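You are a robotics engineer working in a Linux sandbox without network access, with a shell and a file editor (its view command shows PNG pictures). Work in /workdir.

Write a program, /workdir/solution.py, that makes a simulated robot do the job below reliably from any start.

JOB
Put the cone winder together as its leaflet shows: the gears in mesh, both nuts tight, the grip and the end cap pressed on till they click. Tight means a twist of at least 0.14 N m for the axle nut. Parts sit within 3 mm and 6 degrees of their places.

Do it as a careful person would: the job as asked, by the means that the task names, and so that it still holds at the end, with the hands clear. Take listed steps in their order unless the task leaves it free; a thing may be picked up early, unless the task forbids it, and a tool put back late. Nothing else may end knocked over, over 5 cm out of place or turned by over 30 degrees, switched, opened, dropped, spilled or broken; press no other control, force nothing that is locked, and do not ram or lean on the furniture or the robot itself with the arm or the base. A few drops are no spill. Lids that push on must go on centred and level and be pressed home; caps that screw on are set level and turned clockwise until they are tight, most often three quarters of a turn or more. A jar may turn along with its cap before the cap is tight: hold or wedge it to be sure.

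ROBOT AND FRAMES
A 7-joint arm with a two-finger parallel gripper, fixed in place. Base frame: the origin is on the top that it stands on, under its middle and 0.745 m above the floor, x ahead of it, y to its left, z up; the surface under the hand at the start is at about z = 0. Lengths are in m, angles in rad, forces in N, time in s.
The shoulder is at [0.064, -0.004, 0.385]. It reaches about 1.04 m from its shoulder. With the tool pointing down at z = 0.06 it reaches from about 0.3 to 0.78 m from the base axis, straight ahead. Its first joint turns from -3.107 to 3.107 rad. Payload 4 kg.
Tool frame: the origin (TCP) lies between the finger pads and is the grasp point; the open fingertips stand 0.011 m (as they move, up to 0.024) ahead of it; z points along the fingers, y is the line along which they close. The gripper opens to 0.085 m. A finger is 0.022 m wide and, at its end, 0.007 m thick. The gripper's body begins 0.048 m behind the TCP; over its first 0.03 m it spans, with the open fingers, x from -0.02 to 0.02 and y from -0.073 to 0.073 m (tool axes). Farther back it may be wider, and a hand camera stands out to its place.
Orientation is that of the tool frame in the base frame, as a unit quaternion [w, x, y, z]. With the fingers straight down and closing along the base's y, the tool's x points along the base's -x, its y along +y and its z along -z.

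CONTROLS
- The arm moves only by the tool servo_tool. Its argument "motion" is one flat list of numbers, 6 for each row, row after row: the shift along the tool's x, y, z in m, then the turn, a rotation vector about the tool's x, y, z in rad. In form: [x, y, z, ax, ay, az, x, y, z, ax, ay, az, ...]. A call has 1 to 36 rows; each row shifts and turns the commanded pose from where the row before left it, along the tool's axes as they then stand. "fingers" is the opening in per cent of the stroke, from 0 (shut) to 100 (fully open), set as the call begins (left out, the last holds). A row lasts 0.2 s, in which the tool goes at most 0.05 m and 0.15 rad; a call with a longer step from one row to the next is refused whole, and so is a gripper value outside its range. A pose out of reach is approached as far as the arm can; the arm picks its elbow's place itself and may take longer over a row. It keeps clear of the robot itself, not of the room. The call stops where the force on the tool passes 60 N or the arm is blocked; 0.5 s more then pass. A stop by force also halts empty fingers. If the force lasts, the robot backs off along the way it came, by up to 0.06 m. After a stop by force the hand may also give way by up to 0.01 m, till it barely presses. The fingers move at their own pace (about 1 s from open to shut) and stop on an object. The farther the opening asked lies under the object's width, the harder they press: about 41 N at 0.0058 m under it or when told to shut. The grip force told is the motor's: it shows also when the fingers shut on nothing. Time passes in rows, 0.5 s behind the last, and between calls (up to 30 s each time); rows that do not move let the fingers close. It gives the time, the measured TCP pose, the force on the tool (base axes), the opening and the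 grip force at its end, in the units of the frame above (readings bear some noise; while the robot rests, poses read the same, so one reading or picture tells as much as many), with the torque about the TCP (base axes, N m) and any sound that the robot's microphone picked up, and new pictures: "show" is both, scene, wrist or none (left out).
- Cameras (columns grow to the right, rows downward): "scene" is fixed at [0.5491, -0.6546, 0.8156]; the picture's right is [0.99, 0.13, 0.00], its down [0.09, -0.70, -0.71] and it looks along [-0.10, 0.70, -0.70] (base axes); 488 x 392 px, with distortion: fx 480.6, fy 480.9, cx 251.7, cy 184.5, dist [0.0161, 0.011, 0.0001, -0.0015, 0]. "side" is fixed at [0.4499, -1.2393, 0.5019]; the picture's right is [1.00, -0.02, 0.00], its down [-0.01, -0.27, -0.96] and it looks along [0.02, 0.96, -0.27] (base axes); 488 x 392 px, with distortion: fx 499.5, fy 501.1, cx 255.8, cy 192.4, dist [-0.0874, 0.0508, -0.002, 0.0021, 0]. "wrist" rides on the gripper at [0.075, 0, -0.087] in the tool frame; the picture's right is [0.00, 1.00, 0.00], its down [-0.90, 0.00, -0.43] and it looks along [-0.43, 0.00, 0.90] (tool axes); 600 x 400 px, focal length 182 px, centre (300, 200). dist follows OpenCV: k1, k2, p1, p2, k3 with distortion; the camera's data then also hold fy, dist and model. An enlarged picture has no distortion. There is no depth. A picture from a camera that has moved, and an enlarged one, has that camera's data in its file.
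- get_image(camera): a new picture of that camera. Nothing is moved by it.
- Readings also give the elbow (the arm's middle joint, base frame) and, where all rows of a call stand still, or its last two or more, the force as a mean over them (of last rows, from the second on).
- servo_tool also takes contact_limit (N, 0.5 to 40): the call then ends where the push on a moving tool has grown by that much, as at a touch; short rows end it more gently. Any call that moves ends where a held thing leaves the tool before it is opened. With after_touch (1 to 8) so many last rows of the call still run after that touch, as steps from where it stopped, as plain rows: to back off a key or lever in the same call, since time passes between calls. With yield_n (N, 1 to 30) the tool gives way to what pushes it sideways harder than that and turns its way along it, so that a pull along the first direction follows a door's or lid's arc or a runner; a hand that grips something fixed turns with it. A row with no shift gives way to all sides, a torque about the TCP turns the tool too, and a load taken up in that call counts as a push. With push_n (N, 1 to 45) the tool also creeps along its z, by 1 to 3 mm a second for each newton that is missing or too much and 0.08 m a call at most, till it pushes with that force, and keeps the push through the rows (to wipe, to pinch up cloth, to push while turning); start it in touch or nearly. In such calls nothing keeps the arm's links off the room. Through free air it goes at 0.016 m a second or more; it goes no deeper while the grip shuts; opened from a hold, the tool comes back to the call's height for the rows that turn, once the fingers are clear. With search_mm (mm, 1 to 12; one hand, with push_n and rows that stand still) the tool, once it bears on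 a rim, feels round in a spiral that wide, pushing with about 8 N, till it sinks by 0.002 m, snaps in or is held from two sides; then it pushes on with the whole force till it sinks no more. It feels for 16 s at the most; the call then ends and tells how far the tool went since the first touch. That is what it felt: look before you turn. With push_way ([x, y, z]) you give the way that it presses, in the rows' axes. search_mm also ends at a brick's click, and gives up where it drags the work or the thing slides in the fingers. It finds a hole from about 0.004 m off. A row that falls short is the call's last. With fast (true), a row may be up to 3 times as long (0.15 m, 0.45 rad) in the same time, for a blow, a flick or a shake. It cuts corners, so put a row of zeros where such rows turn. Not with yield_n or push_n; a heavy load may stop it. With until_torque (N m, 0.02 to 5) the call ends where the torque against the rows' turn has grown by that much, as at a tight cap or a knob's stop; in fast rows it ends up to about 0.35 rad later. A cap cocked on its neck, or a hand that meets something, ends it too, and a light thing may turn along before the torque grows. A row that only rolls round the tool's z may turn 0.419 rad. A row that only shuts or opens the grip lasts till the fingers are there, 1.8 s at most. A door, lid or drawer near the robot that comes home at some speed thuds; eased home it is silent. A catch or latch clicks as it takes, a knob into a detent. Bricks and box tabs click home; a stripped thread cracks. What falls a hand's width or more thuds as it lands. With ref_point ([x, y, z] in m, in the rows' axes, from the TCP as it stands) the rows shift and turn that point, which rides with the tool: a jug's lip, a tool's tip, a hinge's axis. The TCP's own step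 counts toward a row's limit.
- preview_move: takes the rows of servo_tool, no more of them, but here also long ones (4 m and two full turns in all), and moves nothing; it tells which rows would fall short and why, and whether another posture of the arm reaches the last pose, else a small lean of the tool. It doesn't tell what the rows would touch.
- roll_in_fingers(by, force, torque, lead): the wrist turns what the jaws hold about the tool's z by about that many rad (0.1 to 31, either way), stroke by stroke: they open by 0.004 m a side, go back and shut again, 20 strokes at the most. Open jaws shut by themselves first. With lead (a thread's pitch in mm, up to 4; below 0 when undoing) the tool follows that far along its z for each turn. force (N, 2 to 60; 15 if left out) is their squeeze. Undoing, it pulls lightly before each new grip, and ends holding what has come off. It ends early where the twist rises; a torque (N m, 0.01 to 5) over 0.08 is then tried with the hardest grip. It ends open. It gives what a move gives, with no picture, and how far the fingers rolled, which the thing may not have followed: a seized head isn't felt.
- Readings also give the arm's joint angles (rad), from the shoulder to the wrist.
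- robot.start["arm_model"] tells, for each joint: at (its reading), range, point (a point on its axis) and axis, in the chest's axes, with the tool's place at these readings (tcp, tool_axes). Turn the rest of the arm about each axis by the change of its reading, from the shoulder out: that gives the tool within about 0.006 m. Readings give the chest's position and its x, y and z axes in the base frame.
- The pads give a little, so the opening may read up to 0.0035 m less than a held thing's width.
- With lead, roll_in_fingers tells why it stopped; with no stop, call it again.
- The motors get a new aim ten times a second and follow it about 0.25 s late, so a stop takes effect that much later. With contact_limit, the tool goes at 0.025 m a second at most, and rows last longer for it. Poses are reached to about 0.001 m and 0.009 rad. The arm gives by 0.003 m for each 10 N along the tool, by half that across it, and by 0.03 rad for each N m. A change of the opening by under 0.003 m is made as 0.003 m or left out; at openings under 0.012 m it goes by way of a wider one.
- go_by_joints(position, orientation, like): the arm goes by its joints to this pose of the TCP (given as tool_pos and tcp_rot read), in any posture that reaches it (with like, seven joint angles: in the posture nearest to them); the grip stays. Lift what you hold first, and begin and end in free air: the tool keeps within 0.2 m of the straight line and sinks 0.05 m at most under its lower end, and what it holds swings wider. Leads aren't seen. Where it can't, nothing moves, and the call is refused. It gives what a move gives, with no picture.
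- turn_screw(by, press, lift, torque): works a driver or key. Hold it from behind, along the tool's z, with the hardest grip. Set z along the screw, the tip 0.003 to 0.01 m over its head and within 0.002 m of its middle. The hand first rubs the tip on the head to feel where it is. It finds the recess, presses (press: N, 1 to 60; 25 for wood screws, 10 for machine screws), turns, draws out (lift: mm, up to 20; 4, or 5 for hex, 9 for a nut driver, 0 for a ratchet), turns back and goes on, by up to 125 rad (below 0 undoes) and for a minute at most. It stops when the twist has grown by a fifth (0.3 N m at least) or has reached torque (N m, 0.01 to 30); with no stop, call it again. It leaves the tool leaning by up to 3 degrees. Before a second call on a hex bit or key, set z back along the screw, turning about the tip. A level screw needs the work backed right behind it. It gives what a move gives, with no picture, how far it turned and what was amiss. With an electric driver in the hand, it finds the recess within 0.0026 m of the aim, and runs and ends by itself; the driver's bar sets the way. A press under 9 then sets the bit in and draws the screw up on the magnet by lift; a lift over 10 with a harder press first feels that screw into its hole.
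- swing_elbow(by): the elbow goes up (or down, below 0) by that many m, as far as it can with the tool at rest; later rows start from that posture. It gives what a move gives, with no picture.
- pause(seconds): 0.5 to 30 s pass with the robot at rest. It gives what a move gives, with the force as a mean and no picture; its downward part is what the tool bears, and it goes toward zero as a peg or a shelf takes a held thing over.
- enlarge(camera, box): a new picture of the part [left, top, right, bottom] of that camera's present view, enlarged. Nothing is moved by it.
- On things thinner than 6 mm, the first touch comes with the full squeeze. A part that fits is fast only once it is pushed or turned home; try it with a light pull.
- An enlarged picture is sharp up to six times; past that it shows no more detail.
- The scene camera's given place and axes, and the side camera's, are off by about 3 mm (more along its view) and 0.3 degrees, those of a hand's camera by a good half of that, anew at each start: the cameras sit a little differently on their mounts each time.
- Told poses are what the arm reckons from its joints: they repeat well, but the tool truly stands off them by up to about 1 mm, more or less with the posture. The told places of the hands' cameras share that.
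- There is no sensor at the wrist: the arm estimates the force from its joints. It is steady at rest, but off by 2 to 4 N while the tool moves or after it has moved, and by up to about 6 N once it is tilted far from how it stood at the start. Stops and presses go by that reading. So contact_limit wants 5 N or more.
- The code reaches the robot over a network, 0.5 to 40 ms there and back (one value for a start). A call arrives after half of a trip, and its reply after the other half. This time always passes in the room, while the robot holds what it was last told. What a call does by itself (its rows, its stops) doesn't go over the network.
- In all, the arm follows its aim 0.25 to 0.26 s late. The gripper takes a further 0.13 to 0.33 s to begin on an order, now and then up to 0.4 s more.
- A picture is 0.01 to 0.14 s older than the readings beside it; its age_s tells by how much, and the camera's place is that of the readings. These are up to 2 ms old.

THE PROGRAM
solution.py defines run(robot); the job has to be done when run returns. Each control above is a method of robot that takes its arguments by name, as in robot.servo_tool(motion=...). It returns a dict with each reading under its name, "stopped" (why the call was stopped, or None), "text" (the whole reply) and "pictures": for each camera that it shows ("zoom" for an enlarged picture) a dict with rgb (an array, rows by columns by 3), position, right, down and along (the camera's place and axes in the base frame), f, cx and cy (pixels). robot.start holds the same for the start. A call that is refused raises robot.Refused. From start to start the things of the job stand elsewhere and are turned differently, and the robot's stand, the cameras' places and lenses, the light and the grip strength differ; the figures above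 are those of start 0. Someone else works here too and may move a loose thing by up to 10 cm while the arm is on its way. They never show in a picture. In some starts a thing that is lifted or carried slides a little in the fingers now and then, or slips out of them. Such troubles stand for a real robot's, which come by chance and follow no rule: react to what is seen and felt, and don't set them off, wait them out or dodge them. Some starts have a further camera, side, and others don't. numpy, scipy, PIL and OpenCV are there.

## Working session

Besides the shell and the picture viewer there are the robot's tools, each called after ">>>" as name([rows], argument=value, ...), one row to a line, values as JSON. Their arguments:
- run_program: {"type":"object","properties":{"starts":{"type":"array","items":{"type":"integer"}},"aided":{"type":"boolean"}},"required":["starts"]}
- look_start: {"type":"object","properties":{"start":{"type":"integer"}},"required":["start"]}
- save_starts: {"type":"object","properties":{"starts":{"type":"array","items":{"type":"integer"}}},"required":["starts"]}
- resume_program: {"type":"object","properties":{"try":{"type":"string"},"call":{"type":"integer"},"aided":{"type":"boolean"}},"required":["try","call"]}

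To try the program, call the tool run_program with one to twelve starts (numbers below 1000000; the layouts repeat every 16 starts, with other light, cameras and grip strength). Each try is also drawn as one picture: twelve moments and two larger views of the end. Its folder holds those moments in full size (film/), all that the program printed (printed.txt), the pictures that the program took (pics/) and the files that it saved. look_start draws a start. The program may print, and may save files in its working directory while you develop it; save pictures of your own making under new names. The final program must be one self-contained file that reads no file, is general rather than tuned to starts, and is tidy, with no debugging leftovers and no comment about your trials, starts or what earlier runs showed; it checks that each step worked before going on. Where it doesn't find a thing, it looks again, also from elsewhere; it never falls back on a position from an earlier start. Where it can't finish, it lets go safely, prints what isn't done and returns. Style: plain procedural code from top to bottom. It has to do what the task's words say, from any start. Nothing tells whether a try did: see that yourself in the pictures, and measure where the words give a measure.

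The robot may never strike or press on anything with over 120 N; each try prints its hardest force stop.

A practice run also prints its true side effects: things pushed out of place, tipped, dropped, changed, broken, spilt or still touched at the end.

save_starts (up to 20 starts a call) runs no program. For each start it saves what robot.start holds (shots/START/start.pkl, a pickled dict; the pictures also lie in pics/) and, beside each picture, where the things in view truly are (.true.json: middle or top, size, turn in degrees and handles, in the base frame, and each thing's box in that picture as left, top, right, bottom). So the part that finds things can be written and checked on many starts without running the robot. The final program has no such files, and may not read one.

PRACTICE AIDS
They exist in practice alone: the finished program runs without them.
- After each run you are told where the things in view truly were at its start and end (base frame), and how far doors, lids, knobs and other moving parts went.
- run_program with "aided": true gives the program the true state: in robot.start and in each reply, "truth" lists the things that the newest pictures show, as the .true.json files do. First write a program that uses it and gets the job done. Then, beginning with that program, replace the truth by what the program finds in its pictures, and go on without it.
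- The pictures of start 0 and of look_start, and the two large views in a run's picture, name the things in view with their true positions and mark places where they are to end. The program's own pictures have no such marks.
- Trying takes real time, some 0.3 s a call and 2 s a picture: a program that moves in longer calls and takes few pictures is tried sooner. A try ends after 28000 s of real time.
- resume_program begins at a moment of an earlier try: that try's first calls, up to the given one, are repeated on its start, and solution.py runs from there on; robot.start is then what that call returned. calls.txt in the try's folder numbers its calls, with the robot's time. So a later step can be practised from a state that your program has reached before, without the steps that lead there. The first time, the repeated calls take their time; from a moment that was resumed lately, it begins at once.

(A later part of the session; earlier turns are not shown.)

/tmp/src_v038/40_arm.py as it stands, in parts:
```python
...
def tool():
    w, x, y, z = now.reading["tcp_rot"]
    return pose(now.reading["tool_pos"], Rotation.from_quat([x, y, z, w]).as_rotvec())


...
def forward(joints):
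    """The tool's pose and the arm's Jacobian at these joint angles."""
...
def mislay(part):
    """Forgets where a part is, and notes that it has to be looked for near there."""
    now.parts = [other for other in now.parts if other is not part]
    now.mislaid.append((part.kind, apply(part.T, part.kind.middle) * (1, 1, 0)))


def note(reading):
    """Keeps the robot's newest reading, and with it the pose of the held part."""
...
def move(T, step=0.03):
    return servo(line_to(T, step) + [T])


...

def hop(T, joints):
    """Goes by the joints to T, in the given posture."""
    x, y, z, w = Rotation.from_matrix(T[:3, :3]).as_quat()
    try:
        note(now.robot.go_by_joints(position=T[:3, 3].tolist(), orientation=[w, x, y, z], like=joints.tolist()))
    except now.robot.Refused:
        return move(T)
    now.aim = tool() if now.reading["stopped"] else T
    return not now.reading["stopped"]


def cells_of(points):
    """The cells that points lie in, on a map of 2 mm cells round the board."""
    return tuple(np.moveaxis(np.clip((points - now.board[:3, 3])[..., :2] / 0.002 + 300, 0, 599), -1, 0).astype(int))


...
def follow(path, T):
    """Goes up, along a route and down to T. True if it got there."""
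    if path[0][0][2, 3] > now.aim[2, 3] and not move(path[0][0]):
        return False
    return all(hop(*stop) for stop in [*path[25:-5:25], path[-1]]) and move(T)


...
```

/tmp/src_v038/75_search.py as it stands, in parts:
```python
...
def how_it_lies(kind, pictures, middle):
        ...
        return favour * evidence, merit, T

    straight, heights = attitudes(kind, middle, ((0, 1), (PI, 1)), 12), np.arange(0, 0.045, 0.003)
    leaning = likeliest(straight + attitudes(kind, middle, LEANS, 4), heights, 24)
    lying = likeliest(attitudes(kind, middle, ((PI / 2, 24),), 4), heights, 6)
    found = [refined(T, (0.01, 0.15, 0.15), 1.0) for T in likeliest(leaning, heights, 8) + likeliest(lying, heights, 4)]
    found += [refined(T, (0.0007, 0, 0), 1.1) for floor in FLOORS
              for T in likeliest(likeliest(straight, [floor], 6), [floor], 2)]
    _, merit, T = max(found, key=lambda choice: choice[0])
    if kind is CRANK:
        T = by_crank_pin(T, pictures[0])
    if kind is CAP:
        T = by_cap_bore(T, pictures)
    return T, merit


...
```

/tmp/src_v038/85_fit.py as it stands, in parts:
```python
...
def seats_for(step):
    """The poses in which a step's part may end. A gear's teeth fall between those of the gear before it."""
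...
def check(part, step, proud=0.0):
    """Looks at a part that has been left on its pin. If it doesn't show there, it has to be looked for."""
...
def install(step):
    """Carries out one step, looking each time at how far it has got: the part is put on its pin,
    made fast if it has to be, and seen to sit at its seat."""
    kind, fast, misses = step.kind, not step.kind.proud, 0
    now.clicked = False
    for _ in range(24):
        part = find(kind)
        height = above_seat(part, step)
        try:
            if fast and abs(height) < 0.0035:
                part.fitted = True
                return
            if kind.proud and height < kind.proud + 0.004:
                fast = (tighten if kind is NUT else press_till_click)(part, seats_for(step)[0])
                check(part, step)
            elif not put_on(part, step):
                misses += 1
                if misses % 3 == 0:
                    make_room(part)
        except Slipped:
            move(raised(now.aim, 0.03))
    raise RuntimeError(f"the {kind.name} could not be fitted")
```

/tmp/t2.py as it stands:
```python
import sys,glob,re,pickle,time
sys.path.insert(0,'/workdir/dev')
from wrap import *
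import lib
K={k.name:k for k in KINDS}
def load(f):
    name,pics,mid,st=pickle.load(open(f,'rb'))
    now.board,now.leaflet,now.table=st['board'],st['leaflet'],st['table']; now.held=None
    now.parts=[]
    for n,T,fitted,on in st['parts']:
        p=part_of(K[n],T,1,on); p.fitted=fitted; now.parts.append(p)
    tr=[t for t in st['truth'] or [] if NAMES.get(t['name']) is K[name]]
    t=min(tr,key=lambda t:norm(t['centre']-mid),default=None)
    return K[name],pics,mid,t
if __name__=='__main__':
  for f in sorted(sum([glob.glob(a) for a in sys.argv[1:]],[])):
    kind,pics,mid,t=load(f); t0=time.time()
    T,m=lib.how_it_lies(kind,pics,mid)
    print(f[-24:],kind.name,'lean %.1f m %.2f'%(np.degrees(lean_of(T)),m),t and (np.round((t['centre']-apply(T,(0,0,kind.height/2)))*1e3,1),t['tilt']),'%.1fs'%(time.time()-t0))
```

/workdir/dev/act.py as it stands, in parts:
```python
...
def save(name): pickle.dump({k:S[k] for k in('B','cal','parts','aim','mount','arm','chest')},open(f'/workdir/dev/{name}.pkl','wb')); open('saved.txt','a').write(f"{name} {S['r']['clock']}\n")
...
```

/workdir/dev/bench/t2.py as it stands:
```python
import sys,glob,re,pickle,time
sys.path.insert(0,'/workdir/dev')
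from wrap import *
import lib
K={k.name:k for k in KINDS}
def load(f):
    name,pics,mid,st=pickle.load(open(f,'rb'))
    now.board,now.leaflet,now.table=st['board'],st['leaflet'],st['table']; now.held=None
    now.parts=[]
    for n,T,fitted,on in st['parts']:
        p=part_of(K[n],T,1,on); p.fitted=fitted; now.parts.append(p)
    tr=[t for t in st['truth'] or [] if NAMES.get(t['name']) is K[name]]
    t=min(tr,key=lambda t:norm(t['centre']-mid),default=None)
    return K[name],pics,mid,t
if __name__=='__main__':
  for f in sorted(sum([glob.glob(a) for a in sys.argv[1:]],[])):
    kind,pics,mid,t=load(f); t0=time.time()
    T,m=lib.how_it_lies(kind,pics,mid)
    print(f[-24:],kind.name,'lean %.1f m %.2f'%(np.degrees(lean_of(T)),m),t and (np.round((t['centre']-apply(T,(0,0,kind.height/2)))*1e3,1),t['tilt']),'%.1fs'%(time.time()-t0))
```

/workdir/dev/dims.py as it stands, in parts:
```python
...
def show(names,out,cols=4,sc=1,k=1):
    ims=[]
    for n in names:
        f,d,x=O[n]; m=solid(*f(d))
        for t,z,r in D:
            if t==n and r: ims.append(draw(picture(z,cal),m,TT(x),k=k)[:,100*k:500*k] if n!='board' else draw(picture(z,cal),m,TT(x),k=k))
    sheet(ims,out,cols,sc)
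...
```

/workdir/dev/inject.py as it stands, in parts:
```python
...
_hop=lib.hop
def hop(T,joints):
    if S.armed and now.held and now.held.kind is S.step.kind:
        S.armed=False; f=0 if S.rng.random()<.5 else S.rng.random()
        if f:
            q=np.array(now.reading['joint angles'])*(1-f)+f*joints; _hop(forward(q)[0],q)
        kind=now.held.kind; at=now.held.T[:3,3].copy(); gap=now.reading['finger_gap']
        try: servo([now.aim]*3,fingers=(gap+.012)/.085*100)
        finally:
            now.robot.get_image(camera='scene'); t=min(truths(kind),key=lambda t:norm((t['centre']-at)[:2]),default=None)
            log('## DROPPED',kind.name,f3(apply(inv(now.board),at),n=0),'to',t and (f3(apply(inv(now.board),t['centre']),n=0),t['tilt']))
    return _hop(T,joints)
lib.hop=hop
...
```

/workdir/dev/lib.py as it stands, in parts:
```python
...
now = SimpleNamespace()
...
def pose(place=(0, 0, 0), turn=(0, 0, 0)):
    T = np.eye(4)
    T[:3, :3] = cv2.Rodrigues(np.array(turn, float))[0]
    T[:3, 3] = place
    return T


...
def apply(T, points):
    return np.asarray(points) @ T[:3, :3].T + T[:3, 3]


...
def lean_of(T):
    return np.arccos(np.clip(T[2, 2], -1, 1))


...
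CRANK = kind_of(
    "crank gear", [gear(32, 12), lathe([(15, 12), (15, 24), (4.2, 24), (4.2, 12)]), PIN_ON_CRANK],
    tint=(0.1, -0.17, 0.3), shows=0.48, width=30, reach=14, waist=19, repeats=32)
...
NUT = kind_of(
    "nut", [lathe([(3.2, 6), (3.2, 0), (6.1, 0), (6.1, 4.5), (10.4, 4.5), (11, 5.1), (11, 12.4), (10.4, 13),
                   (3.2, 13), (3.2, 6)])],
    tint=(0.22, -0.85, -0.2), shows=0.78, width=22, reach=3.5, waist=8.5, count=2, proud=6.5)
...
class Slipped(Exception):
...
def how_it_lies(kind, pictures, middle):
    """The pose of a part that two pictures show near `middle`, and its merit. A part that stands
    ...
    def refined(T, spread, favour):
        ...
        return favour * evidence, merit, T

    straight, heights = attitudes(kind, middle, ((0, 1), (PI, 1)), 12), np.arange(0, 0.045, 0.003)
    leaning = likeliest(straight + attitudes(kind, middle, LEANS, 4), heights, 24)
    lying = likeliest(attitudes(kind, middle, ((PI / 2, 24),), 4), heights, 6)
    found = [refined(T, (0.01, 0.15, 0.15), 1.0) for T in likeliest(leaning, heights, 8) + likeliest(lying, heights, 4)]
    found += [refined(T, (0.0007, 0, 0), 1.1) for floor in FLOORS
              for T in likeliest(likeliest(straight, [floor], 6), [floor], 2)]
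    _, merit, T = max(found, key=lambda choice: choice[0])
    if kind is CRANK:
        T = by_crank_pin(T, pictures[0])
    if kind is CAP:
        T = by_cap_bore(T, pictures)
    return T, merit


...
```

```bash
cd /workdir && grep '^## ' runs/038_start201/log.txt | sed -n '/DROPPED yarn/,$p' | grep -v 'inspect' | cut -c4-180 | awk 'NR<=45' ; echo ...; grep '^## ' runs/038_start201/log.txt | sed -n '/DROPPED yarn/,$p' | awk '{print $4,$5}' | sort | uniq -c; grep '^## ' runs/038_start201/log.txt | sed -n '/DROPPED yarn/,$p' | grep -v 'inspect\|how_it' | cut -c4-180 | tail -50 | head -36
```

```text
DROPPED yarn guide [103.0, 6.0, 131.0] to ([64.0, -68.0, 26.0], 115)
1039 2322 how_it_lies yarn guide [2] [402.2, 356.7, 42.7] -> ('T[396.8, 359.9, 58.3] yaw 90.9 lean 63.1', 0.4998) low 40.4 TRUE-d [55.6, -105.2, -56.4] yaw 135.0 tilt 115 dbg 12
1047 2366 how_it_lies yarn guide [2] [529.1, 322.3, 21.4] -> ('T[518.7, 299.0, 57.9] yaw 96.9 lean 124.5', 0.7926) low -5.6 TRUE-d [-1.9, -5.3, -1.6] yaw 135.0 tilt 115 dbg 128
1055 2412 how_it_lies yarn guide [2] [504.0, 275.0, 42.1] -> ('T[521.1, 305.2, 30.2] yaw 80.9 lean 102.0', 0.8179) low 1.9 TRUE-d [-2.6, -3.4, 7.0] yaw 135.0 tilt 115 dbg 129
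1066 2459 how_it_lies yarn guide [2] [528.1, 323.3, 17.9] -> ('T[522.8, 327.3, 40.4] yaw -119.1 lean 101.4', 0.4567) low 13.2 TRUE-d [-6.5, -24.5, -3.8] yaw 135.0 tilt 115 dbg 1
1077 2511 how_it_lies yarn guide [2] [527.6, 324.0, 16.6] -> ('T[520.3, 304.5, 32.2] yaw 81.9 lean 104.2', 0.8083) low 0.6 TRUE-d [-2.2, -3.0, 6.9] yaw 135.0 tilt 115 dbg 131
1096 2581 how_it_lies yarn guide [2] [503.8, 273.5, 35.6] -> ('T[519.4, 304.8, 27.2] yaw 82.7 lean 101.3', 0.7934) low -0.2 TRUE-d [-1.5, -2.6, 9.2] yaw 135.0 tilt 115 dbg 132
1104 2623 how_it_lies yarn guide [2] [402.8, 356.3, 43.4] -> ('T[388.1, 354.7, 46.6] yaw -84.9 lean 100.8', 0.4411) low 18.1 TRUE-d [60.4, -111.9, -10.6] yaw 135.0 tilt 115 dbg 
1112 2666 how_it_lies yarn guide [2] [309.7, 369.8, 36.9] -> ('T[409.1, 372.9, 8.9] yaw -156.4 lean 88.7', 0.5526) low -11.4 TRUE-d [144.3, -121.4, 15.9] yaw 135.0 tilt 115 dbg 
1123 2714 how_it_lies yarn guide [2] [504.9, 275.2, 42.7] -> ('T[517.1, 290.0, 60.8] yaw 98.9 lean 125.9', 0.8278) low -4.8 TRUE-d [-0.9, 3.0, -3.5] yaw 135.0 tilt 115 dbg 135
1131 2753 how_it_lies yarn guide [2] [403.1, 357.1, 43.4] -> ('T[384.5, 359.1, 52.6] yaw -83.3 lean 105.3', 0.4871) low 16.7 TRUE-d [64.5, -113.6, -12.4] yaw 135.0 tilt 115 dbg 
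1139 2793 how_it_lies yarn guide [2] [496.1, 237.1, 26.8] -> ('T[518.1, 290.1, 62.1] yaw 98.5 lean 126.1', 0.8799) low -3.7 TRUE-d [-1.6, 2.8, -4.6] yaw 135.0 tilt 115 dbg 137
1139 2793 find yarn guide -> yarn guide T[518.1, 290.1, 65.9] yaw 98.5 lean 126.1
1144 2820 mislay yarn guide -> None
1144 2820 measure_loose yarn guide -> False T[522.2, 289.1, 65.9] yaw 98.5 lean 126.1 TRUE-d [-5.7, 3.8, -8.4] yaw 135.0 tilt 115 dbg 138
1144 2820 pick_up yarn guide [2] -> False
1156 2843 how_it_lies yarn guide [2] [527.5, 324.5, 13.1] -> ('T[519.8, 304.9, 34.0] yaw 83.0 lean 104.6', 0.7828) low 1.7 TRUE-d [-2.1, -3.4, 5.4] yaw 135.0 tilt 115 dbg 139
1164 2884 how_it_lies yarn guide [2] [402.8, 356.6, 42.7] -> ('T[396.0, 359.3, 61.6] yaw 93.3 lean 65.8', 0.4584) low 43.2 TRUE-d [55.3, -105.4, -57.5] yaw 135.0 tilt 115 dbg 14
1172 2924 how_it_lies yarn guide [2] [503.4, 274.4, 43.0] -> ('T[517.5, 289.8, 62.6] yaw 98.5 lean 126.5', 0.8029) low -3.8 TRUE-d [-1.2, 2.9, -4.8] yaw 135.0 tilt 115 dbg 141
1183 2969 how_it_lies yarn guide [2] [528.8, 323.3, 19.2] -> ('T[523.0, 328.9, 39.1] yaw -117.9 lean 100.3', 0.4554) low 13.7 TRUE-d [-6.8, -25.9, -3.5] yaw 135.0 tilt 115 dbg 1
1191 3012 how_it_lies yarn guide [2] [503.8, 274.7, 43.2] -> ('T[517.8, 291.7, 60.6] yaw 97.6 lean 124.4', 0.8119) low -2.8 TRUE-d [-1.6, 2.2, -4.4] yaw 135.0 tilt 115 dbg 143
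1199 3056 how_it_lies yarn guide [2] [403.4, 357.6, 43.4] -> ('T[328.4, 371.8, 23.5] yaw -70.6 lean 98.5', 0.6684) low -1.2 TRUE-d [118.8, -118.7, 10.4] yaw 135.0 tilt 115 dbg 1
1210 3108 how_it_lies yarn guide [2] [504.8, 274.7, 39.7] -> ('T[520.8, 305.1, 30.3] yaw 82.0 lean 103.0', 0.8417) low 0.4 TRUE-d [-2.5, -3.3, 7.7] yaw 135.0 tilt 115 dbg 145
1218 3153 how_it_lies yarn guide [2] [529.5, 322.3, 23.2] -> ('T[517.6, 288.8, 59.5] yaw 98.2 lean 125.5', 0.8234) low -5.5 TRUE-d [-0.7, 4.2, -2.5] yaw 135.0 tilt 115 dbg 146
1226 3194 how_it_lies yarn guide [2] [402.3, 356.4, 42.5] -> ('T[395.8, 358.7, 61.2] yaw 94.8 lean 66.0', 0.4664) low 42.8 TRUE-d [55.4, -104.7, -57.0] yaw 135.0 tilt 115 dbg 14
1237 3246 how_it_lies yarn guide [2] [503.6, 274.7, 41.7] -> ('T[521.1, 304.7, 29.4] yaw 80.9 lean 102.4', 0.8224) low 0.7 TRUE-d [-2.6, -2.9, 8.0] yaw 135.0 tilt 115 dbg 148
1245 3292 how_it_lies yarn guide [2] [402.5, 356.0, 41.5] -> ('T[390.1, 354.4, 51.3] yaw -132.9 lean 93.2', 0.4284) low 30.0 TRUE-d [57.2, -109.6, -22.3] yaw 135.0 tilt 115 dbg 
1253 3332 how_it_lies yarn guide [2] [495.3, 233.2, 16.2] -> ('T[519.6, 303.8, 33.2] yaw -123.7 lean 103.8', 0.8509) low 1.9 TRUE-d [-1.6, -2.1, 5.6] yaw 135.0 tilt 115 dbg 150
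1253 3332 find yarn guide -> yarn guide T[519.6, 303.8, 31.3] yaw -123.7 lean 103.8
1258 3360 mislay yarn guide -> None
1258 3360 measure_loose yarn guide -> False T[518.5, 305.1, 31.3] yaw -123.7 lean 103.8 TRUE-d [-0.5, -3.5, 7.5] yaw 135.0 tilt 115 dbg 151
1258 3360 pick_up yarn guide [2] -> False
1269 3379 how_it_lies yarn guide [2] [528.7, 322.4, 20.6] -> ('T[519.2, 298.7, 60.2] yaw 97.3 lean 124.9', 0.7517) low -3.8 TRUE-d [-2.4, -5.3, -3.7] yaw 135.0 tilt 115 dbg 152
1277 3419 how_it_lies yarn guide [2] [402.8, 356.9, 42.4] -> ('T[397.5, 360.1, 60.1] yaw 90.1 lean 66.2', 0.46) low 41.8 TRUE-d [53.7, -105.7, -55.6] yaw 135.0 tilt 115 dbg 153
1285 3459 how_it_lies yarn guide [2] [503.9, 275.4, 43.7] -> ('T[518.1, 291.5, 62.3] yaw 96.5 lean 124.5', 0.818) low -1.2 TRUE-d [-1.6, 2.3, -6.0] yaw 135.0 tilt 115 dbg 154
1296 3502 how_it_lies yarn guide [2] [528.0, 323.9, 17.4] -> ('T[520.5, 304.7, 32.3] yaw 81.0 lean 103.9', 0.7859) low 1.3 TRUE-d [-2.2, -3.2, 6.5] yaw 135.0 tilt 115 dbg 155
1304 3543 how_it_lies yarn guide [2] [503.2, 274.1, 43.6] -> ('T[517.5, 291.0, 61.2] yaw 97.6 lean 125.2', 0.8093) low -3.4 TRUE-d [-1.3, 2.5, -4.4] yaw 135.0 tilt 115 dbg 156
1312 3582 how_it_lies yarn guide [2] [403.4, 357.4, 44.6] -> ('T[340.6, 372.2, 25.7] yaw -90.9 lean 105.3', 0.6109) low -10.2 TRUE-d [107.9, -118.8, 14.4] yaw 135.0 tilt 115 dbg
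1323 3634 how_it_lies yarn guide [2] [504.4, 274.7, 40.3] -> ('T[520.7, 304.9, 31.0] yaw 82.4 lean 103.1', 0.8477) low 0.9 TRUE-d [-2.4, -3.1, 7.1] yaw 135.0 tilt 115 dbg 158
1331 3677 how_it_lies yarn guide [2] [528.9, 323.0, 20.8] -> ('T[517.8, 289.2, 59.0] yaw 97.1 lean 125.6', 0.8326) low -6.0 TRUE-d [-0.8, 3.8, -2.0] yaw 135.0 tilt 115 dbg 159
1339 3721 how_it_lies yarn guide [2] [402.8, 356.6, 43.6] -> ('T[386.3, 360.6, 63.8] yaw -33.3 lean 90.9', 0.4651) low 43.5 TRUE-d [60.3, -107.7, -37.0] yaw 135.0 tilt 115 dbg 1
1350 3769 how_it_lies yarn guide [2] [503.9, 274.4, 38.5] -> ('T[520.8, 304.4, 27.3] yaw 81.1 lean 102.2', 0.8167) low -1.3 TRUE-d [-2.4, -2.5, 10.0] yaw 135.0 tilt 115 dbg 161
1358 3815 how_it_lies yarn guide [2] [402.8, 356.0, 41.8] -> ('T[383.5, 355.0, 42.1] yaw -120.4 lean 92.8', 0.4262) low 21.1 TRUE-d [63.9, -110.9, -13.5] yaw 135.0 tilt 115 dbg 
1366 3861 how_it_lies yarn guide [2] [496.0, 237.0, 22.7] -> ('T[520.2, 302.8, 35.1] yaw -125.6 lean 105.5', 0.8479) low 1.1 TRUE-d [-1.6, -1.8, 5.2] yaw 135.0 tilt 115 dbg 163
1380 3918 how_it_lies yarn guide [2] [455.2, 347.2, 25.8] -> ('T[340.5, 371.4, 17.1] yaw 86.3 lean 45.0', 0.6833) low 2.8 TRUE-d [121.7, -118.6, -28.9] yaw 135.0 tilt 115 dbg 16
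...
      1 done cone
      1 done yarn
      2 find cone
     15 find yarn
      1 go_over [11]
      1 go_over [1]
      1 go_over [248]
      1 go_over [272]
      1 go_over [295]
      1 go_over [29]
      1 go_over [349]
      1 go_over [548]
      1 guide [103.0,
    164 how_it_lies yarn
    170 inspect yarn
      1 lower_on cone
      1 lower_on yarn
      3 make_room yarn
     12 measure_held ->
      1 measure_loose cone
     14 measure_loose yarn
      1 measure_on_pin cone
      1 measure_on_pin yarn
      3 mislay collar
     13 mislay yarn
      1 pick_up cone
     14 pick_up yarn
      1 pin_shift cone
      1 pin_shift yarn
      2 set_down ->
2485 8965 mislay yarn guide -> None
2485 8965 measure_loose yarn guide -> False T[518.1, 304.9, 27.2] yaw -104.1 lean 102.9 TRUE-d [-2.7, -2.2, 10.7] yaw 135.0 tilt 115 dbg 282
2485 8965 pick_up yarn guide [2] -> False
2595 9487 find yarn guide -> yarn guide T[516.7, 304.6, 27.6] yaw -104.9 lean 103.3
2601 9516 measure_loose yarn guide -> True T[518.2, 304.4, 27.6] yaw -104.9 lean 103.3 TRUE-d [-2.7, -1.8, 10.8] yaw 135.0 tilt 115 dbg 295
2604 9524 go_over [1] yarn guide -> T[495.8, 232.5, 24.9] yaw -107.3 lean 122.7
2608 9532 measure_held -> False score 0.28 grasp [43.4, 0.1, 61.9] d [0.0, 0.0, 0.0] [0.0, -0.0, -0.0] TRUE-d [-1.3, -1.9, 10.8] yaw 134.0 tilt 115 dbg 296
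2609 9533 pick_up yarn guide [2] -> True
2610 9533 measure_held -> True score 0.31 grasp [53.7, 1.9, 49.8] d [10.4, 1.8, -12.2] [-0.0, 12.0, 0.5] TRUE-d [-2.5, -0.8, 5.8] yaw 134.0 tilt 115 dbg 297
2615 9548 go_over [295] yarn guide -> T[583.6, 135.4, 28.0] yaw -167.4 lean 147.9
2617 9548 measure_held -> False score 0.3 grasp [53.7, 1.9, 49.8] d [0.0, 0.0, 0.0] [0.0, -0.0, -0.0] TRUE-d [0.2, 1.5, 5.9] yaw 104.0 tilt 89 dbg 298
2621 9558 go_over [272] yarn guide -> T[563.6, 70.4, 28.0] yaw -167.4 lean 147.9
2623 9558 measure_held -> True score 0.34 grasp [57.5, 3.2, 54.4] d [3.8, 1.3, 4.7] [-0.0, 17.8, -0.1] TRUE-d [-8.7, 1.0, 23.8] yaw 104.0 tilt 89 dbg 299
2627 9568 go_over [349] yarn guide -> T[546.0, 107.4, 52.9] yaw -167.5 lean 165.7
2629 9568 measure_held -> True score 0.35 grasp [57.8, 3.0, 60.3] d [0.3, -0.2, 5.8] [-0.0, 0.2, 0.2] TRUE-d [-1.8, 1.9, 31.4] yaw 131.0 tilt 72 dbg 300
2634 9579 mislay yarn guide -> None
2634 9579 set_down -> None
2703 9839 find yarn guide -> yarn guide T[605.2, 126.2, 12.2] yaw -155.6 lean 93.6
2710 9878 measure_loose yarn guide -> True T[605.4, 125.2, 12.2] yaw -155.6 lean 93.6 TRUE-d [-1.9, -0.2, 0.1] yaw 25.0 tilt 93 dbg 307
2713 9883 go_over [11] yarn guide -> T[537.8, 94.5, 26.9] yaw -155.6 lean 131.3
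2717 9890 measure_held -> True score 0.78 grasp [37.5, 0.1, 64.3] d [-0.2, 0.0, -0.7] [0.0, -0.1, -0.3] TRUE-d [-1.4, 0.3, -0.3] yaw 22.0 tilt 93 dbg 308
2718 9892 pick_up yarn guide [2] -> True
2719 9892 measure_held -> True score 0.82 grasp [37.8, 0.2, 63.9] d [0.3, 0.0, -0.4] [0.0, 0.6, 0.1] TRUE-d [-0.3, 0.7, -0.1] yaw 22.0 tilt 93 dbg 309
2728 9910 go_over [248] yarn guide -> T[482.9, 178.8, 71.8] yaw -156.0 lean 134.7
2729 9910 mislay collar -> None
2730 9910 measure_held -> True score 0.79 grasp [35.5, 0.2, 66.0] d [-2.3, 0.0, 2.1] [0.0, -3.0, 0.2] TRUE-d [-0.2, -0.8, -1.0] yaw -156.0 tilt 4 dbg 310
2735 9921 mislay yarn guide -> None
2735 9921 set_down -> None
2748 9944 find yarn guide -> yarn guide T[464.4, 170.8, 0.0] yaw 24.9 lean 0.0
2753 9981 measure_loose yarn guide -> True T[464.9, 170.5, 0.0] yaw 23.8 lean 0.0 TRUE-d [-0.9, -0.5, -0.4] yaw -156.0 tilt 0 dbg 312
2756 9984 go_over [29] yarn guide -> T[464.9, 170.5, 69.6] yaw 113.8 lean 180.0
2760 9991 measure_held -> True score 0.71 grasp [-0.5, -0.3, 69.1] d [-0.1, -0.3, -0.0] [-0.1, -0.2, 0.5] TRUE-d [-1.2, -0.6, -0.4] yaw -156.0 tilt 0 dbg 313
2761 9993 pick_up yarn guide [2] -> True
2767 10007 pin_shift yarn guide [547.7, 347.7, 30.5] -> T[-0.1, 0.1, -0.0] yaw -0.0 lean 0.0
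2768 10007 measure_held -> True score 0.73 grasp [-0.7, 0.0, 69.9] d [-0.1, 0.3, 0.8] [0.0, -0.1, -0.4] TRUE-d [-0.6, -0.2, 0.3] yaw 0.0 tilt 0 dbg 314
2771 10011 lower_on yarn guide -> True left -0.4
```

```bash
cd /workdir && cat > /tmp/t44.py <<'E'
import sys; sys.path.insert(0,'/tmp')
from t2 import *
rows=[]
for f in sys.argv[1:]:
    kind,pics,mid,t=load(f)
    rows.append(np.hstack([p.rgb for p in pics]))
Image.fromarray(np.vstack(rows)).save('/tmp/n.png')
E
python3 /tmp/t44.py runs/038_start201/lie_135.pkl runs/038_start201/lie_145.pkl
```

```text
(no output)
```

View /tmp/n.png

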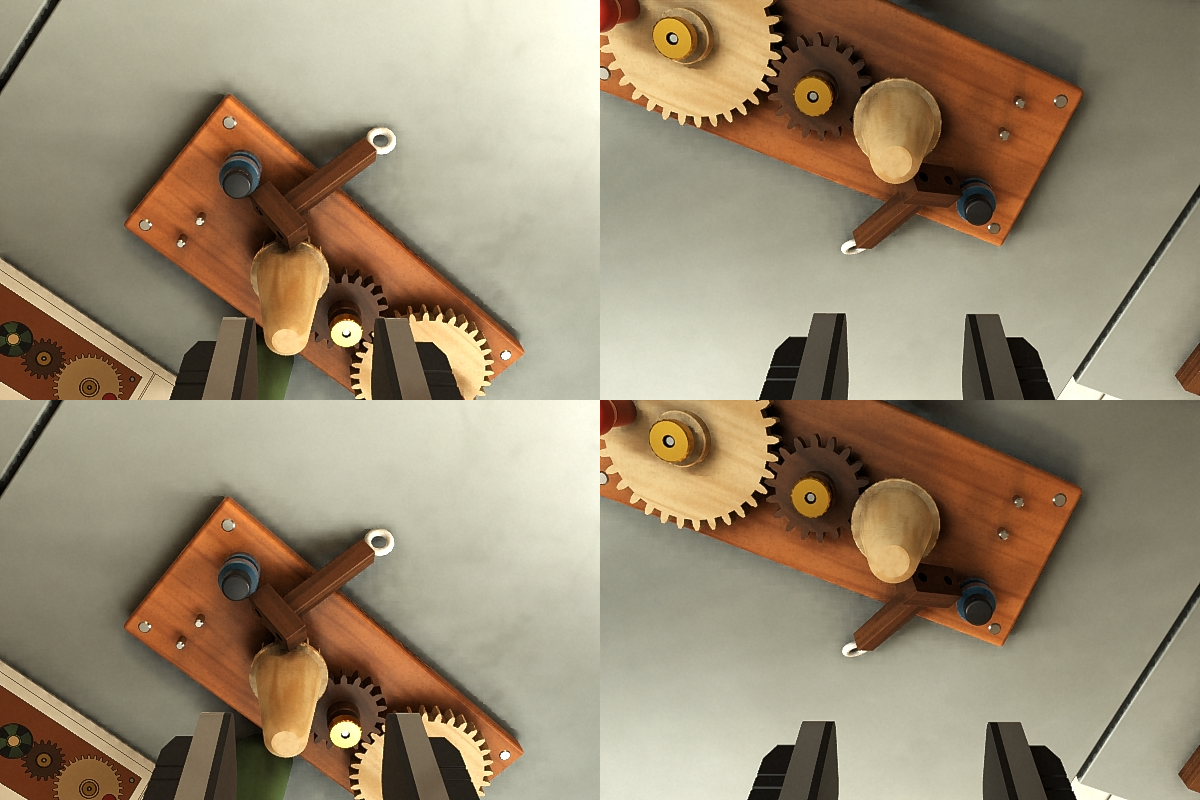

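```bash
cd /workdir && cat > /tmp/t45.py <<'E'
import sys; sys.path.insert(0,'/tmp')
from t2 import *
import inspect as I
src=I.getsource(lib.how_it_lies).replace("    _, merit, T = max(found",'''    def show(tag):
        e,m,T=max(found,key=lambda c:c[0]); t=TR[0]
        print('  %s ev %.0f m %.2f lean %.0f low %.1f d %.1f'%(tag,e,m,np.degrees(lean_of(T)),1e3*apply(T,kind.model.points)[:,2].min(),1e3*norm(t['centre']-apply(T,(0,0,kind.height/2)))),end=' |')
    show('0')
    for step in (0.3,0.2,0.1):
        T = max(found, key=lambda choice: choice[0])[2]
        nearby = [T @ pose(kind.middle, step * turn) @ pose(-kind.middle) for turn in np.r_[np.eye(3), -np.eye(3)]]
        found += [refined(U, (0.01, 0.15, 0.15), 1.0) for U in nearby]
        show(step)
    print()
    _, merit, T = max(found''')
lib.TR=[0]
exec(src,lib.__dict__)
for f in sys.argv[1:]:
    kind,pics,mid,t=load(f)
    if not t or norm(t['centre']-mid)>.06: continue
    lib.TR[0]=t; print(f[-16:],kind.name[:5],t['tilt'],end=''); lib.how_it_lies(kind,pics,mid)
E
(python3 /tmp/t45.py runs/038_start201/lie_{128,129,131,132,135,137,139}.pkl > /tmp/a.txt & python3 /tmp/t45.py runs/038_start201/lie_{141,143,145,146,148,150,152}.pkl > /tmp/b.txt; wait); cat /tmp/a.txt /tmp/b.txt
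```

```text
t201/lie_129.pkl yarn  115  0 ev 835 m 0.82 lean 102 low 1.9 d 8.2 |  0.3 ev 835 m 0.82 lean 102 low 1.9 d 8.2 |  0.2 ev 868 m 0.87 lean 107 low -0.3 d 6.7 |  0.1 ev 1198 m 1.24 lean 116 low -2.3 d 1.7 |
t201/lie_132.pkl yarn  115  0 ev 818 m 0.79 lean 101 low -0.2 d 9.7 |  0.3 ev 818 m 0.79 lean 101 low -0.2 d 9.7 |  0.2 ev 818 m 0.79 lean 101 low -0.2 d 9.7 |  0.1 ev 903 m 0.89 lean 108 low -0.6 d 6.1 |
t201/lie_135.pkl yarn  115  0 ev 858 m 0.83 lean 126 low -4.8 d 4.7 |  0.3 ev 858 m 0.83 lean 126 low -4.8 d 4.7 |  0.2 ev 883 m 0.86 lean 112 low 5.4 d 4.3 |  0.1 ev 1198 m 1.24 lean 116 low -2.2 d 1.5 |
t201/lie_137.pkl yarn  115  0 ev 925 m 0.88 lean 126 low -3.7 d 5.6 |  0.3 ev 925 m 0.88 lean 126 low -3.7 d 5.6 |  0.2 ev 927 m 0.87 lean 112 low 6.1 d 5.1 |  0.1 ev 1238 m 1.24 lean 116 low -2.7 d 1.9 |
t201/lie_141.pkl yarn  115  0 ev 844 m 0.80 lean 126 low -3.8 d 5.7 |  0.3 ev 844 m 0.80 lean 126 low -3.8 d 5.7 |  0.2 ev 898 m 0.89 lean 115 low 6.8 d 8.1 |  0.1 ev 1194 m 1.24 lean 116 low -2.2 d 1.6 |
t201/lie_143.pkl yarn  115  0 ev 829 m 0.81 lean 124 low -2.8 d 5.2 |  0.3 ev 829 m 0.81 lean 124 low -2.8 d 5.2 |  0.2 ev 829 m 0.81 lean 124 low -2.8 d 5.2 |  0.1 ev 906 m 0.91 lean 118 low 4.0 d 7.0 |
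t201/lie_145.pkl yarn  115  0 ev 836 m 0.84 lean 103 low 0.4 d 8.8 |  0.3 ev 884 m 0.88 lean 108 low 1.7 d 4.7 |  0.2 ev 1181 m 1.23 lean 116 low -2.5 d 1.8 |  0.1 ev 1181 m 1.23 lean 116 low -2.5 d 1.8 |
t201/lie_148.pkl yarn  115  0 ev 816 m 0.82 lean 102 low 0.7 d 8.9 |  0.3 ev 816 m 0.82 lean 102 low 0.7 d 8.9 |  0.2 ev 816 m 0.82 lean 102 low 0.7 d 8.9 |  0.1 ev 868 m 0.88 lean 106 low 1.6 d 5.4 |
t201/lie_150.pkl yarn  115  0 ev 911 m 0.85 lean 104 low 1.9 d 6.2 |  0.3 ev 911 m 0.85 lean 104 low 1.9 d 6.2 |  0.2 ev 916 m 0.86 lean 104 low 0.9 d 7.1 |  0.1 ev 927 m 0.87 lean 106 low 1.0 d 5.3 |
```

```bash
cd /workdir && python3 - <<'E'
p='src/75_search.py'; s=open(p).read()
old='''    _, merit, T = max(found, key=lambda choice: choice[0])
    if kind is CRANK:'''
new='''    evidence, merit, T = max(found, key=lambda choice: choice[0])
    for _ in range(6):
        nudged = [T @ pose(kind.middle, 0.11 * turn) @ pose(-kind.middle) for turn in np.r_[np.eye(3), -np.eye(3)]]
        best = max((refined(U, (0.01, 0.15, 0.15), 1.0) for U in nudged), key=lambda choice: choice[0])
        if best[0] <= evidence:
            break
        evidence, merit, T = best
    if kind is CRANK:'''
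assert old in s; s=s.replace(old,new); open(p,'w').write(s)

p='src/40_arm.py'; s=open(p).read()
old=s[s.index('def hop(T, joints):'):s.index('def cells_of')]
new='''def hop(path):
    """Goes by the joints to the end of a path of poses with their joint angles. Where the arm finds
    no way, it goes by halves. True if it got there."""
    T, joints = path[-1]
    x, y, z, w = Rotation.from_matrix(T[:3, :3]).as_quat()
    try:
        note(now.robot.go_by_joints(position=T[:3, 3].tolist(), orientation=[w, x, y, z], like=joints.tolist()))
    except now.robot.Refused:
        half = len(path) // 2
        return hop(path[:half]) and hop(path[half:]) if half > 2 else move(T)
    now.aim = tool() if now.reading["stopped"] else T
    return not now.reading["stopped"]


'''
s=s.replace(old,new)
old='''    return all(hop(*stop) for stop in [*path[25:-5:25], path[-1]]) and move(T)'''
new='''    ends = [*range(25, len(path) - 5, 25), len(path)]
    return all(hop(path[first:last]) for first, last in zip([0, *ends], ends)) and move(T)'''
assert old in s; s=s.replace(old,new); open(p,'w').write(s)

p='src/85_fit.py'; s=open(p).read()
old='''            if kind.proud and height < kind.proud + 0.004:
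                fast = (tighten if kind is NUT else press_till_click)(part, seats_for(step)[0])
                check(part, step)
'''
new='''            if kind.proud and height < kind.proud + 0.004:
                fast = (tighten if kind is NUT else press_till_click)(part, seats_for(step)[0])
                if fast or kind is not NUT:
                    check(part, step)
                else:
                    mislay(part)  # a nut that never gets tight may be upside down
'''
assert old in s; s=s.replace(old,new); open(p,'w').write(s)
p='dev/inject.py'; s=open(p).read()
s=s.replace("def hop(T,joints):\n","def hop(path):\n    T,joints=path[-1]\n").replace("_hop(forward(q)[0],q)","_hop([(forward(q)[0],q)])").replace("return _hop(T,joints)","return _hop(path)")
open(p,'w').write(s)
E
python3 build.py; cat > /tmp/t46.py <<'E'
import sys; sys.path.insert(0,'/tmp')
from t2 import *
out=[]
for f in sorted(glob.glob('runs/*/lie_*.pkl')):
    try: kind,pics,mid,t=load(f)
    except Exception: continue
    if t and norm(t['centre']-mid)<.06 and 8<t['tilt']<172: out.append((f,kind.name,t['tilt'],round(t['centre'][0],2),round(t['centre'][1],2)))
seen={}
for o in out:
    k=(o[0].split('/')[1],)+o[1:]; seen[k]=seen.get(k,0)+1
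    if seen[k]<=2: print(o[0])
E
python3 /tmp/t46.py > /tmp/tilted.txt; wc -l /tmp/tilted.txt
```

```text
107 /tmp/tilted.txt
```

```bash
cd /workdir && export OMP_NUM_THREADS=1 OPENBLAS_NUM_THREADS=1; (awk 'NR%2' /tmp/tilted.txt | xargs python3 /tmp/t2.py > /tmp/a.txt &  awk 'NR%2==0' /tmp/tilted.txt | xargs python3 /tmp/t2.py > /tmp/b.txt; wait); cat /tmp/a.txt /tmp/b.txt | sort | sed 's/array//; s/  */ /g' | cut -c1-110
```

```text
029_start132/lie_064.pkl grip lean 86.5 m 1.50 (([-0.5, -0.7, -0.5]), 85) 10.2s
029_start132/lie_065.pkl grip lean 85.5 m 1.51 (([-0.2, -1. , -0.4]), 85) 11.1s
029_start132/lie_072.pkl grip lean 88.9 m 1.45 (([-0.2, -0.6, -0.7]), 85) 7.7s
029_start132/lie_073.pkl grip lean 85.7 m 1.49 (([-0.3, -0.8, 0.1]), 85) 8.8s
029_start132/lie_107.pkl grip lean 86.0 m 1.52 (([ 0.4, 0.1, -0.5]), 85) 10.1s
029_start132/lie_113.pkl grip lean 85.7 m 1.53 (([-0.4, -0.1, -0.6]), 85) 5.4s
029_start132/lie_114.pkl grip lean 85.5 m 1.55 (([-0.4, -0.2, -0.2]), 85) 8.3s
029_start136/lie_086.pkl grip lean 86.4 m 1.54 (([-0. , -1. , -0.2]), 85) 6.7s
029_start136/lie_087.pkl grip lean 86.1 m 1.51 (([-0. , -0.8, -0.3]), 85) 6.5s
029_start140/lie_053.pkl grip lean 86.6 m 1.52 (([ 0.8, 0.4, -0.5]), 85) 5.3s
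029_start140/lie_054.pkl grip lean 85.8 m 1.51 (([ 0.3, 0.5, -0.4]), 85) 5.3s
029_start140/lie_065.pkl grip lean 85.0 m 1.50 (([-0.2, 0.2, -0.6]), 85) 7.9s
029_start140/lie_066.pkl grip lean 86.5 m 1.52 (([-0.5, 0.2, -0.6]), 85) 4.7s
029_start140/lie_103.pkl grip lean 83.6 m 1.44 (([-0.3, -0.1, -0.3]), 86) 9.8s
029_start140/lie_104.pkl grip lean 84.5 m 1.45 (([-0.1, -0.4, -0.6]), 86) 5.5s
029_start141/lie_065.pkl grip lean 86.2 m 1.53 (([-0.6, 0.6, 0.5]), 86) 8.1s
029_start141/lie_071.pkl grip lean 87.1 m 1.53 (([-0.4, 0. , 0. ]), 86) 6.3s
029_start141/lie_072.pkl grip lean 85.7 m 1.55 (([-0. , -0.1, 0.3]), 86) 9.0s
029_start141/lie_093.pkl grip lean 89.3 m 1.48 (([-0.3, 0.6, -0.5]), 86) 5.1s
029_start141/lie_094.pkl grip lean 87.0 m 1.50 (([-0.5, 0.6, 0.1]), 86) 6.1s
029_start141/lie_104.pkl grip lean 85.2 m 1.51 (([-0.4, -0.3, 0.2]), 85) 6.0s
029_start141/lie_105.pkl grip lean 86.2 m 1.48 (([-0.4, -0.1, 0.2]), 85) 4.9s
030_start144/lie_003.pkl collar lean 90.0 m 1.23 (([0.2, 0.7, 0.6]), 90) 4.0s
030_start144/lie_021.pkl spindle lean 100.1 m 1.53 (([0.7, 0.6, 0.9]), 100) 20.1s
030_start144/lie_022.pkl spindle lean 100.0 m 1.48 (([ 0.7, 0.6, -0. ]), 100) 11.1s
030_start144/lie_046.pkl yarn guide lean 93.8 m 1.58 (([ 0.3, -0. , 1. ]), 93) 19.6s
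030_start144/lie_047.pkl yarn guide lean 93.6 m 1.55 (([ 0.3, -0.2, 0.4]), 93) 15.9s
030_start145/lie_003.pkl cone lean 97.7 m 1.51 (([-0. , 0.3, 0.9]), 98) 11.3s
030_start145/lie_022.pkl roller lean 90.1 m 1.29 (([0.1, 0.1, 1. ]), 90) 8.0s
030_start145/lie_027.pkl roller lean 89.5 m 1.16 (([0.8, 0.2, 0.1]), 90) 12.2s
030_start145/lie_028.pkl roller lean 89.5 m 1.14 (([ 0.3, -0. , -0.2]), 90) 7.2s
030_start146/lie_003.pkl spindle lean 68.4 m 1.31 (([ 0.4, 0.3, -0.3]), 69) 22.2s
030_start146/lie_004.pkl spindle lean 68.8 m 1.32 (([0.1, 0.4, 0.7]), 69) 20.3s
030_start146/lie_043.pkl grip lean 87.6 m 1.30 (([-0.4, 0.2, -0.3]), 85) 7.9s
030_start146/lie_044.pkl grip lean 87.8 m 1.28 (([-0.4, 0.2, -0.2]), 85) 7.5s
030_start146/lie_047.pkl grip lean 86.5 m 1.43 (([-0.7, 0.9, 0. ]), 85) 10.8s
030_start146/lie_048.pkl grip lean 86.7 m 1.43 (([-0.4, 0.8, -0. ]), 85) 5.5s
030_start146/lie_055.pkl yarn guide lean 48.9 m 1.18 (([-0.4, 0.6, 0.5]), 49) 22.9s
030_start146/lie_056.pkl yarn guide lean 48.9 m 1.17 (([-0.4, 0.6, 0.1]), 49) 16.1s
030_start146/lie_082.pkl idler gear lean 89.9 m 1.62 (([0.2, 0. , 0.2]), 90) 9.4s
030_start147/lie_023.pkl spindle lean 99.4 m 1.27 (([0.4, 0.4, 0.5]), 100) 14.2s
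030_start147/lie_024.pkl spindle lean 100.1 m 1.23 (([0.6, 0.8, 0.9]), 100) 12.9s
031_start148/lie_004.pkl collar lean 54.5 m 1.07 (([-0.9, 0.4, 0.8]), 55) 5.0s
031_start148/lie_036.pkl collar lean 91.1 m 1.42 (([-0.1, 0. , -0.2]), 90) 4.6s
031_start148/lie_041.pkl collar lean 93.4 m 1.27 (([ 0.2, -0.4, 0. ]), 90) 4.0s
031_start148/lie_046.pkl collar lean 90.4 m 1.22 (([-0.7, -0.5, 0.2]), 90) 7.8s
031_start148/lie_051.pkl collar lean 93.4 m 1.26 (([0. , 0.2, 0.3]), 90) 3.7s
031_start148/lie_056.pkl collar lean 93.6 m 1.23 (([-0.1, -0.7, -0.3]), 90) 5.8s
031_start148/lie_066.pkl collar lean 92.5 m 1.24 (([ 0.1, -0.3, -0.2]), 90) 3.9s
031_start148/lie_111.pkl collar lean 93.5 m 1.24 (([ 0.2, -0.6, 0.7]), 90) 6.5s
031_start149/lie_004.pkl collar lean 92.2 m 1.30 (([ 0.5, -0.2, -0.1]), 90) 7.5s
031_start149/lie_009.pkl collar lean 89.3 m 1.20 (([ 0. , -0.9, 0.9]), 90) 6.3s
031_start149/lie_014.pkl collar lean 91.1 m 1.26 (([ 0.4, -0.4, 1.1]), 90) 5.4s
031_start149/lie_019.pkl collar lean 91.7 m 1.07 (([-0.1, -0.3, -0.3]), 90) 5.8s
031_start149/lie_079.pkl spindle lean 99.3 m 1.18 (([-0.2, -0.2, 0.4]), 100) 19.9s
031_start152/lie_074.pkl grip lean 88.1 m 1.48 (([ 0.4, -0.2, -2.1]), 86) 6.1s
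031_start152/lie_081.pkl grip lean 86.0 m 1.54 (([-0.1, -0.3, -1.2]), 86) 8.8s
031_start152/lie_087.pkl grip lean 86.5 m 1.54 (([ 0.2, -0.3, -1. ]), 86) 4.8s
031_start156/lie_003.pkl collar lean 90.8 m 1.17 (([0.2, 0.7, 0.9]), 90) 7.2s
031_start156/lie_008.pkl collar lean 90.8 m 1.35 (([-0.2, 0.5, 1.7]), 90) 3.3s
031_start156/lie_013.pkl collar lean 90.7 m 1.38 (([0. , 0. , 1.4]), 90) 7.3s
031_start156/lie_071.pkl grip lean 86.2 m 1.52 (([0.6, 0.5, 0.8]), 85) 4.3s
032_start161/lie_032.pkl nut lean 47.2 m 0.97 (([ 0.5, -1.3, 1.4]), 46) 8.3s
032_start161/lie_046.pkl grip lean 85.7 m 1.42 (([ 0.1, -0.7, 1. ]), 85) 5.3s
032_start161/lie_090.pkl yarn guide lean 93.5 m 1.48 (([ 0.2, -0.5, 1.7]), 93) 15.7s
032_start164/lie_051.pkl grip lean 85.2 m 1.49 (([-0.4, 0.3, 0.5]), 85) 4.2s
032_start164/lie_056.pkl grip lean 86.6 m 1.55 (([-0.2, 0.2, 0.7]), 85) 4.6s
032_start168/lie_061.pkl spindle lean 99.3 m 1.26 (([0.1, 0.5, 0.6]), 100) 11.5s
032_start168/lie_067.pkl spindle lean 99.5 m 1.12 (([-0.3, 0.3, -0.4]), 100) 11.3s
032_start168/lie_073.pkl spindle lean 99.4 m 1.23 (([ 0.2, 0.2, -1. ]), 100) 7.0s
032_start168/lie_100.pkl end cap lean 125.7 m 0.63 (([ 6.6, -4.5, -17.2]), 87) 2.9s
032_start172/lie_036.pkl nut lean 89.7 m 1.12 (([-0.3, 0.7, 0.7]), 90) 4.2s
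032_start172/lie_058.pkl grip lean 87.9 m 1.46 (([0.4, 0.1, 0.3]), 86) 4.0s
032_start172/lie_091.pkl end cap lean 88.2 m 1.25 (([-0.2, 0.3, 0.7]), 87) 5.4s
032_start172/lie_098.pkl end cap lean 87.7 m 1.30 (([-0.1, 0.4, 1.2]), 87) 2.9s
032_start172/lie_100.pkl end cap lean 88.0 m 1.30 (([-0.2, 0.3, 0.9]), 87) 3.1s
032_start172/lie_106.pkl end cap lean 90.3 m 1.33 (([-0.2, 0.7, 0.4]), 90) 2.7s
032_start172/lie_108.pkl end cap lean 90.3 m 1.33 (([-0.3, 0.6, 0.6]), 90) 3.1s
032_start172/lie_116.pkl end cap lean 84.1 m 1.29 (([0.6, 0.1, 0.1]), 87) 2.9s
032_start172/lie_150.pkl cone lean 97.9 m 1.52 (([0.3, 0.1, 1.1]), 98) 5.4s
032_start173/lie_062.pkl spindle lean 100.4 m 1.46 (([-0.4, 0.4, -0.5]), 100) 8.4s
032_start173/lie_067.pkl spindle lean 99.9 m 1.58 (([-0.7, 0.8, -0.8]), 100) 9.2s
032_start173/lie_102.pkl spindle lean 100.0 m 1.54 (([-1.6, 1.1, -0.9]), 100) 8.5s
032_start173/lie_108.pkl spindle lean 99.4 m 1.23 (([-0.5, 0.5, -0.5]), 100) 9.2s
032_start173/lie_114.pkl spindle lean 99.5 m 1.25 (([-0.6, -0.3, -0.8]), 100) 13.2s
032_start173/lie_120.pkl spindle lean 99.7 m 1.24 (([-0.6, -0. , -0.4]), 100) 12.3s
032_start173/lie_126.pkl spindle lean 99.4 m 1.24 (([-0.6, 0.5, -1.2]), 100) 13.3s
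038_start193/lie_039.pkl grip lean 85.0 m 1.49 (([ 0.4, -0.2, 1.4]), 85) 4.7s
038_start193/lie_054.pkl grip lean 85.2 m 1.49 (([ 0.3, -0.1, 0.7]), 85) 4.4s
038_start193/lie_073.pkl spindle lean 99.4 m 1.35 (([ 0.1, -0.2, 1. ]), 100) 9.4s
038_start193/lie_079.pkl spindle lean 99.5 m 1.49 (([0.2, 0.1, 0.1]), 100) 7.2s
038_start193/lie_105.pkl yarn guide lean 60.8 m 1.33 (([ 0.4, -0.9, 0.5]), 61) 13.2s
038_start201/lie_045.pkl idler gear lean 89.7 m 1.68 (([-1.2, -1.3, 1.4]), 90) 8.7s
038_start201/lie_080.pkl grip lean 127.5 m 1.43 (([-0.5, -1.5, 1.7]), 126) 4.2s
038_start201/lie_086.pkl grip lean 85.1 m 1.49 (([-0.7, -1. , 0.4]), 86) 3.7s
038_start201/lie_129.pkl yarn guide lean 115.6 m 1.24 (([-0.4, -0.9, 1.4]), 115) 14.1s
038_start201/lie_132.pkl yarn guide lean 115.8 m 1.25 (([-0.4, -0.8, 1.3]), 115) 14.3s
038_start201/lie_306.pkl yarn guide lean 93.6 m 1.67 (([-1.6, -1.2, 2.1]), 93) 10.6s
038_start205/lie_046.pkl grip lean 87.5 m 1.48 (([-0.1, -0.2, 0.7]), 86) 4.4s
038_start205/lie_050.pkl grip lean 88.1 m 1.50 (([-0.2, 0.4, 1. ]), 85) 3.9s
038_start205/lie_089.pkl end cap lean 90.3 m 1.26 (([-0.3, 0.3, 1. ]), 90) 2.9s
038_start205/lie_094.pkl end cap lean 89.5 m 1.30 (([-0. , -0.3, 0.4]), 90) 3.3s
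038_start205/lie_110.pkl end cap lean 86.8 m 1.28 (([ 0.2, -0.1, 1.1]), 87) 3.0s
038_start205/lie_128.pkl cone lean 98.2 m 1.48 (([-0.6, 0.1, 0.8]), 98) 5.5s
038_start205/lie_133.pkl cone lean 97.6 m 1.47 (([-0.1, -0. , 0.4]), 98) 4.5s
038_start206/lie_027.pkl crank gear lean 166.8 m 1.54 (([ 0.5, -0.1, -0.6]), 166) 11.6s
038_start206/lie_028.pkl crank gear lean 13.4 m 1.36 (([ 4.8, -3.6, -23.7]), 166) 13.0s
```

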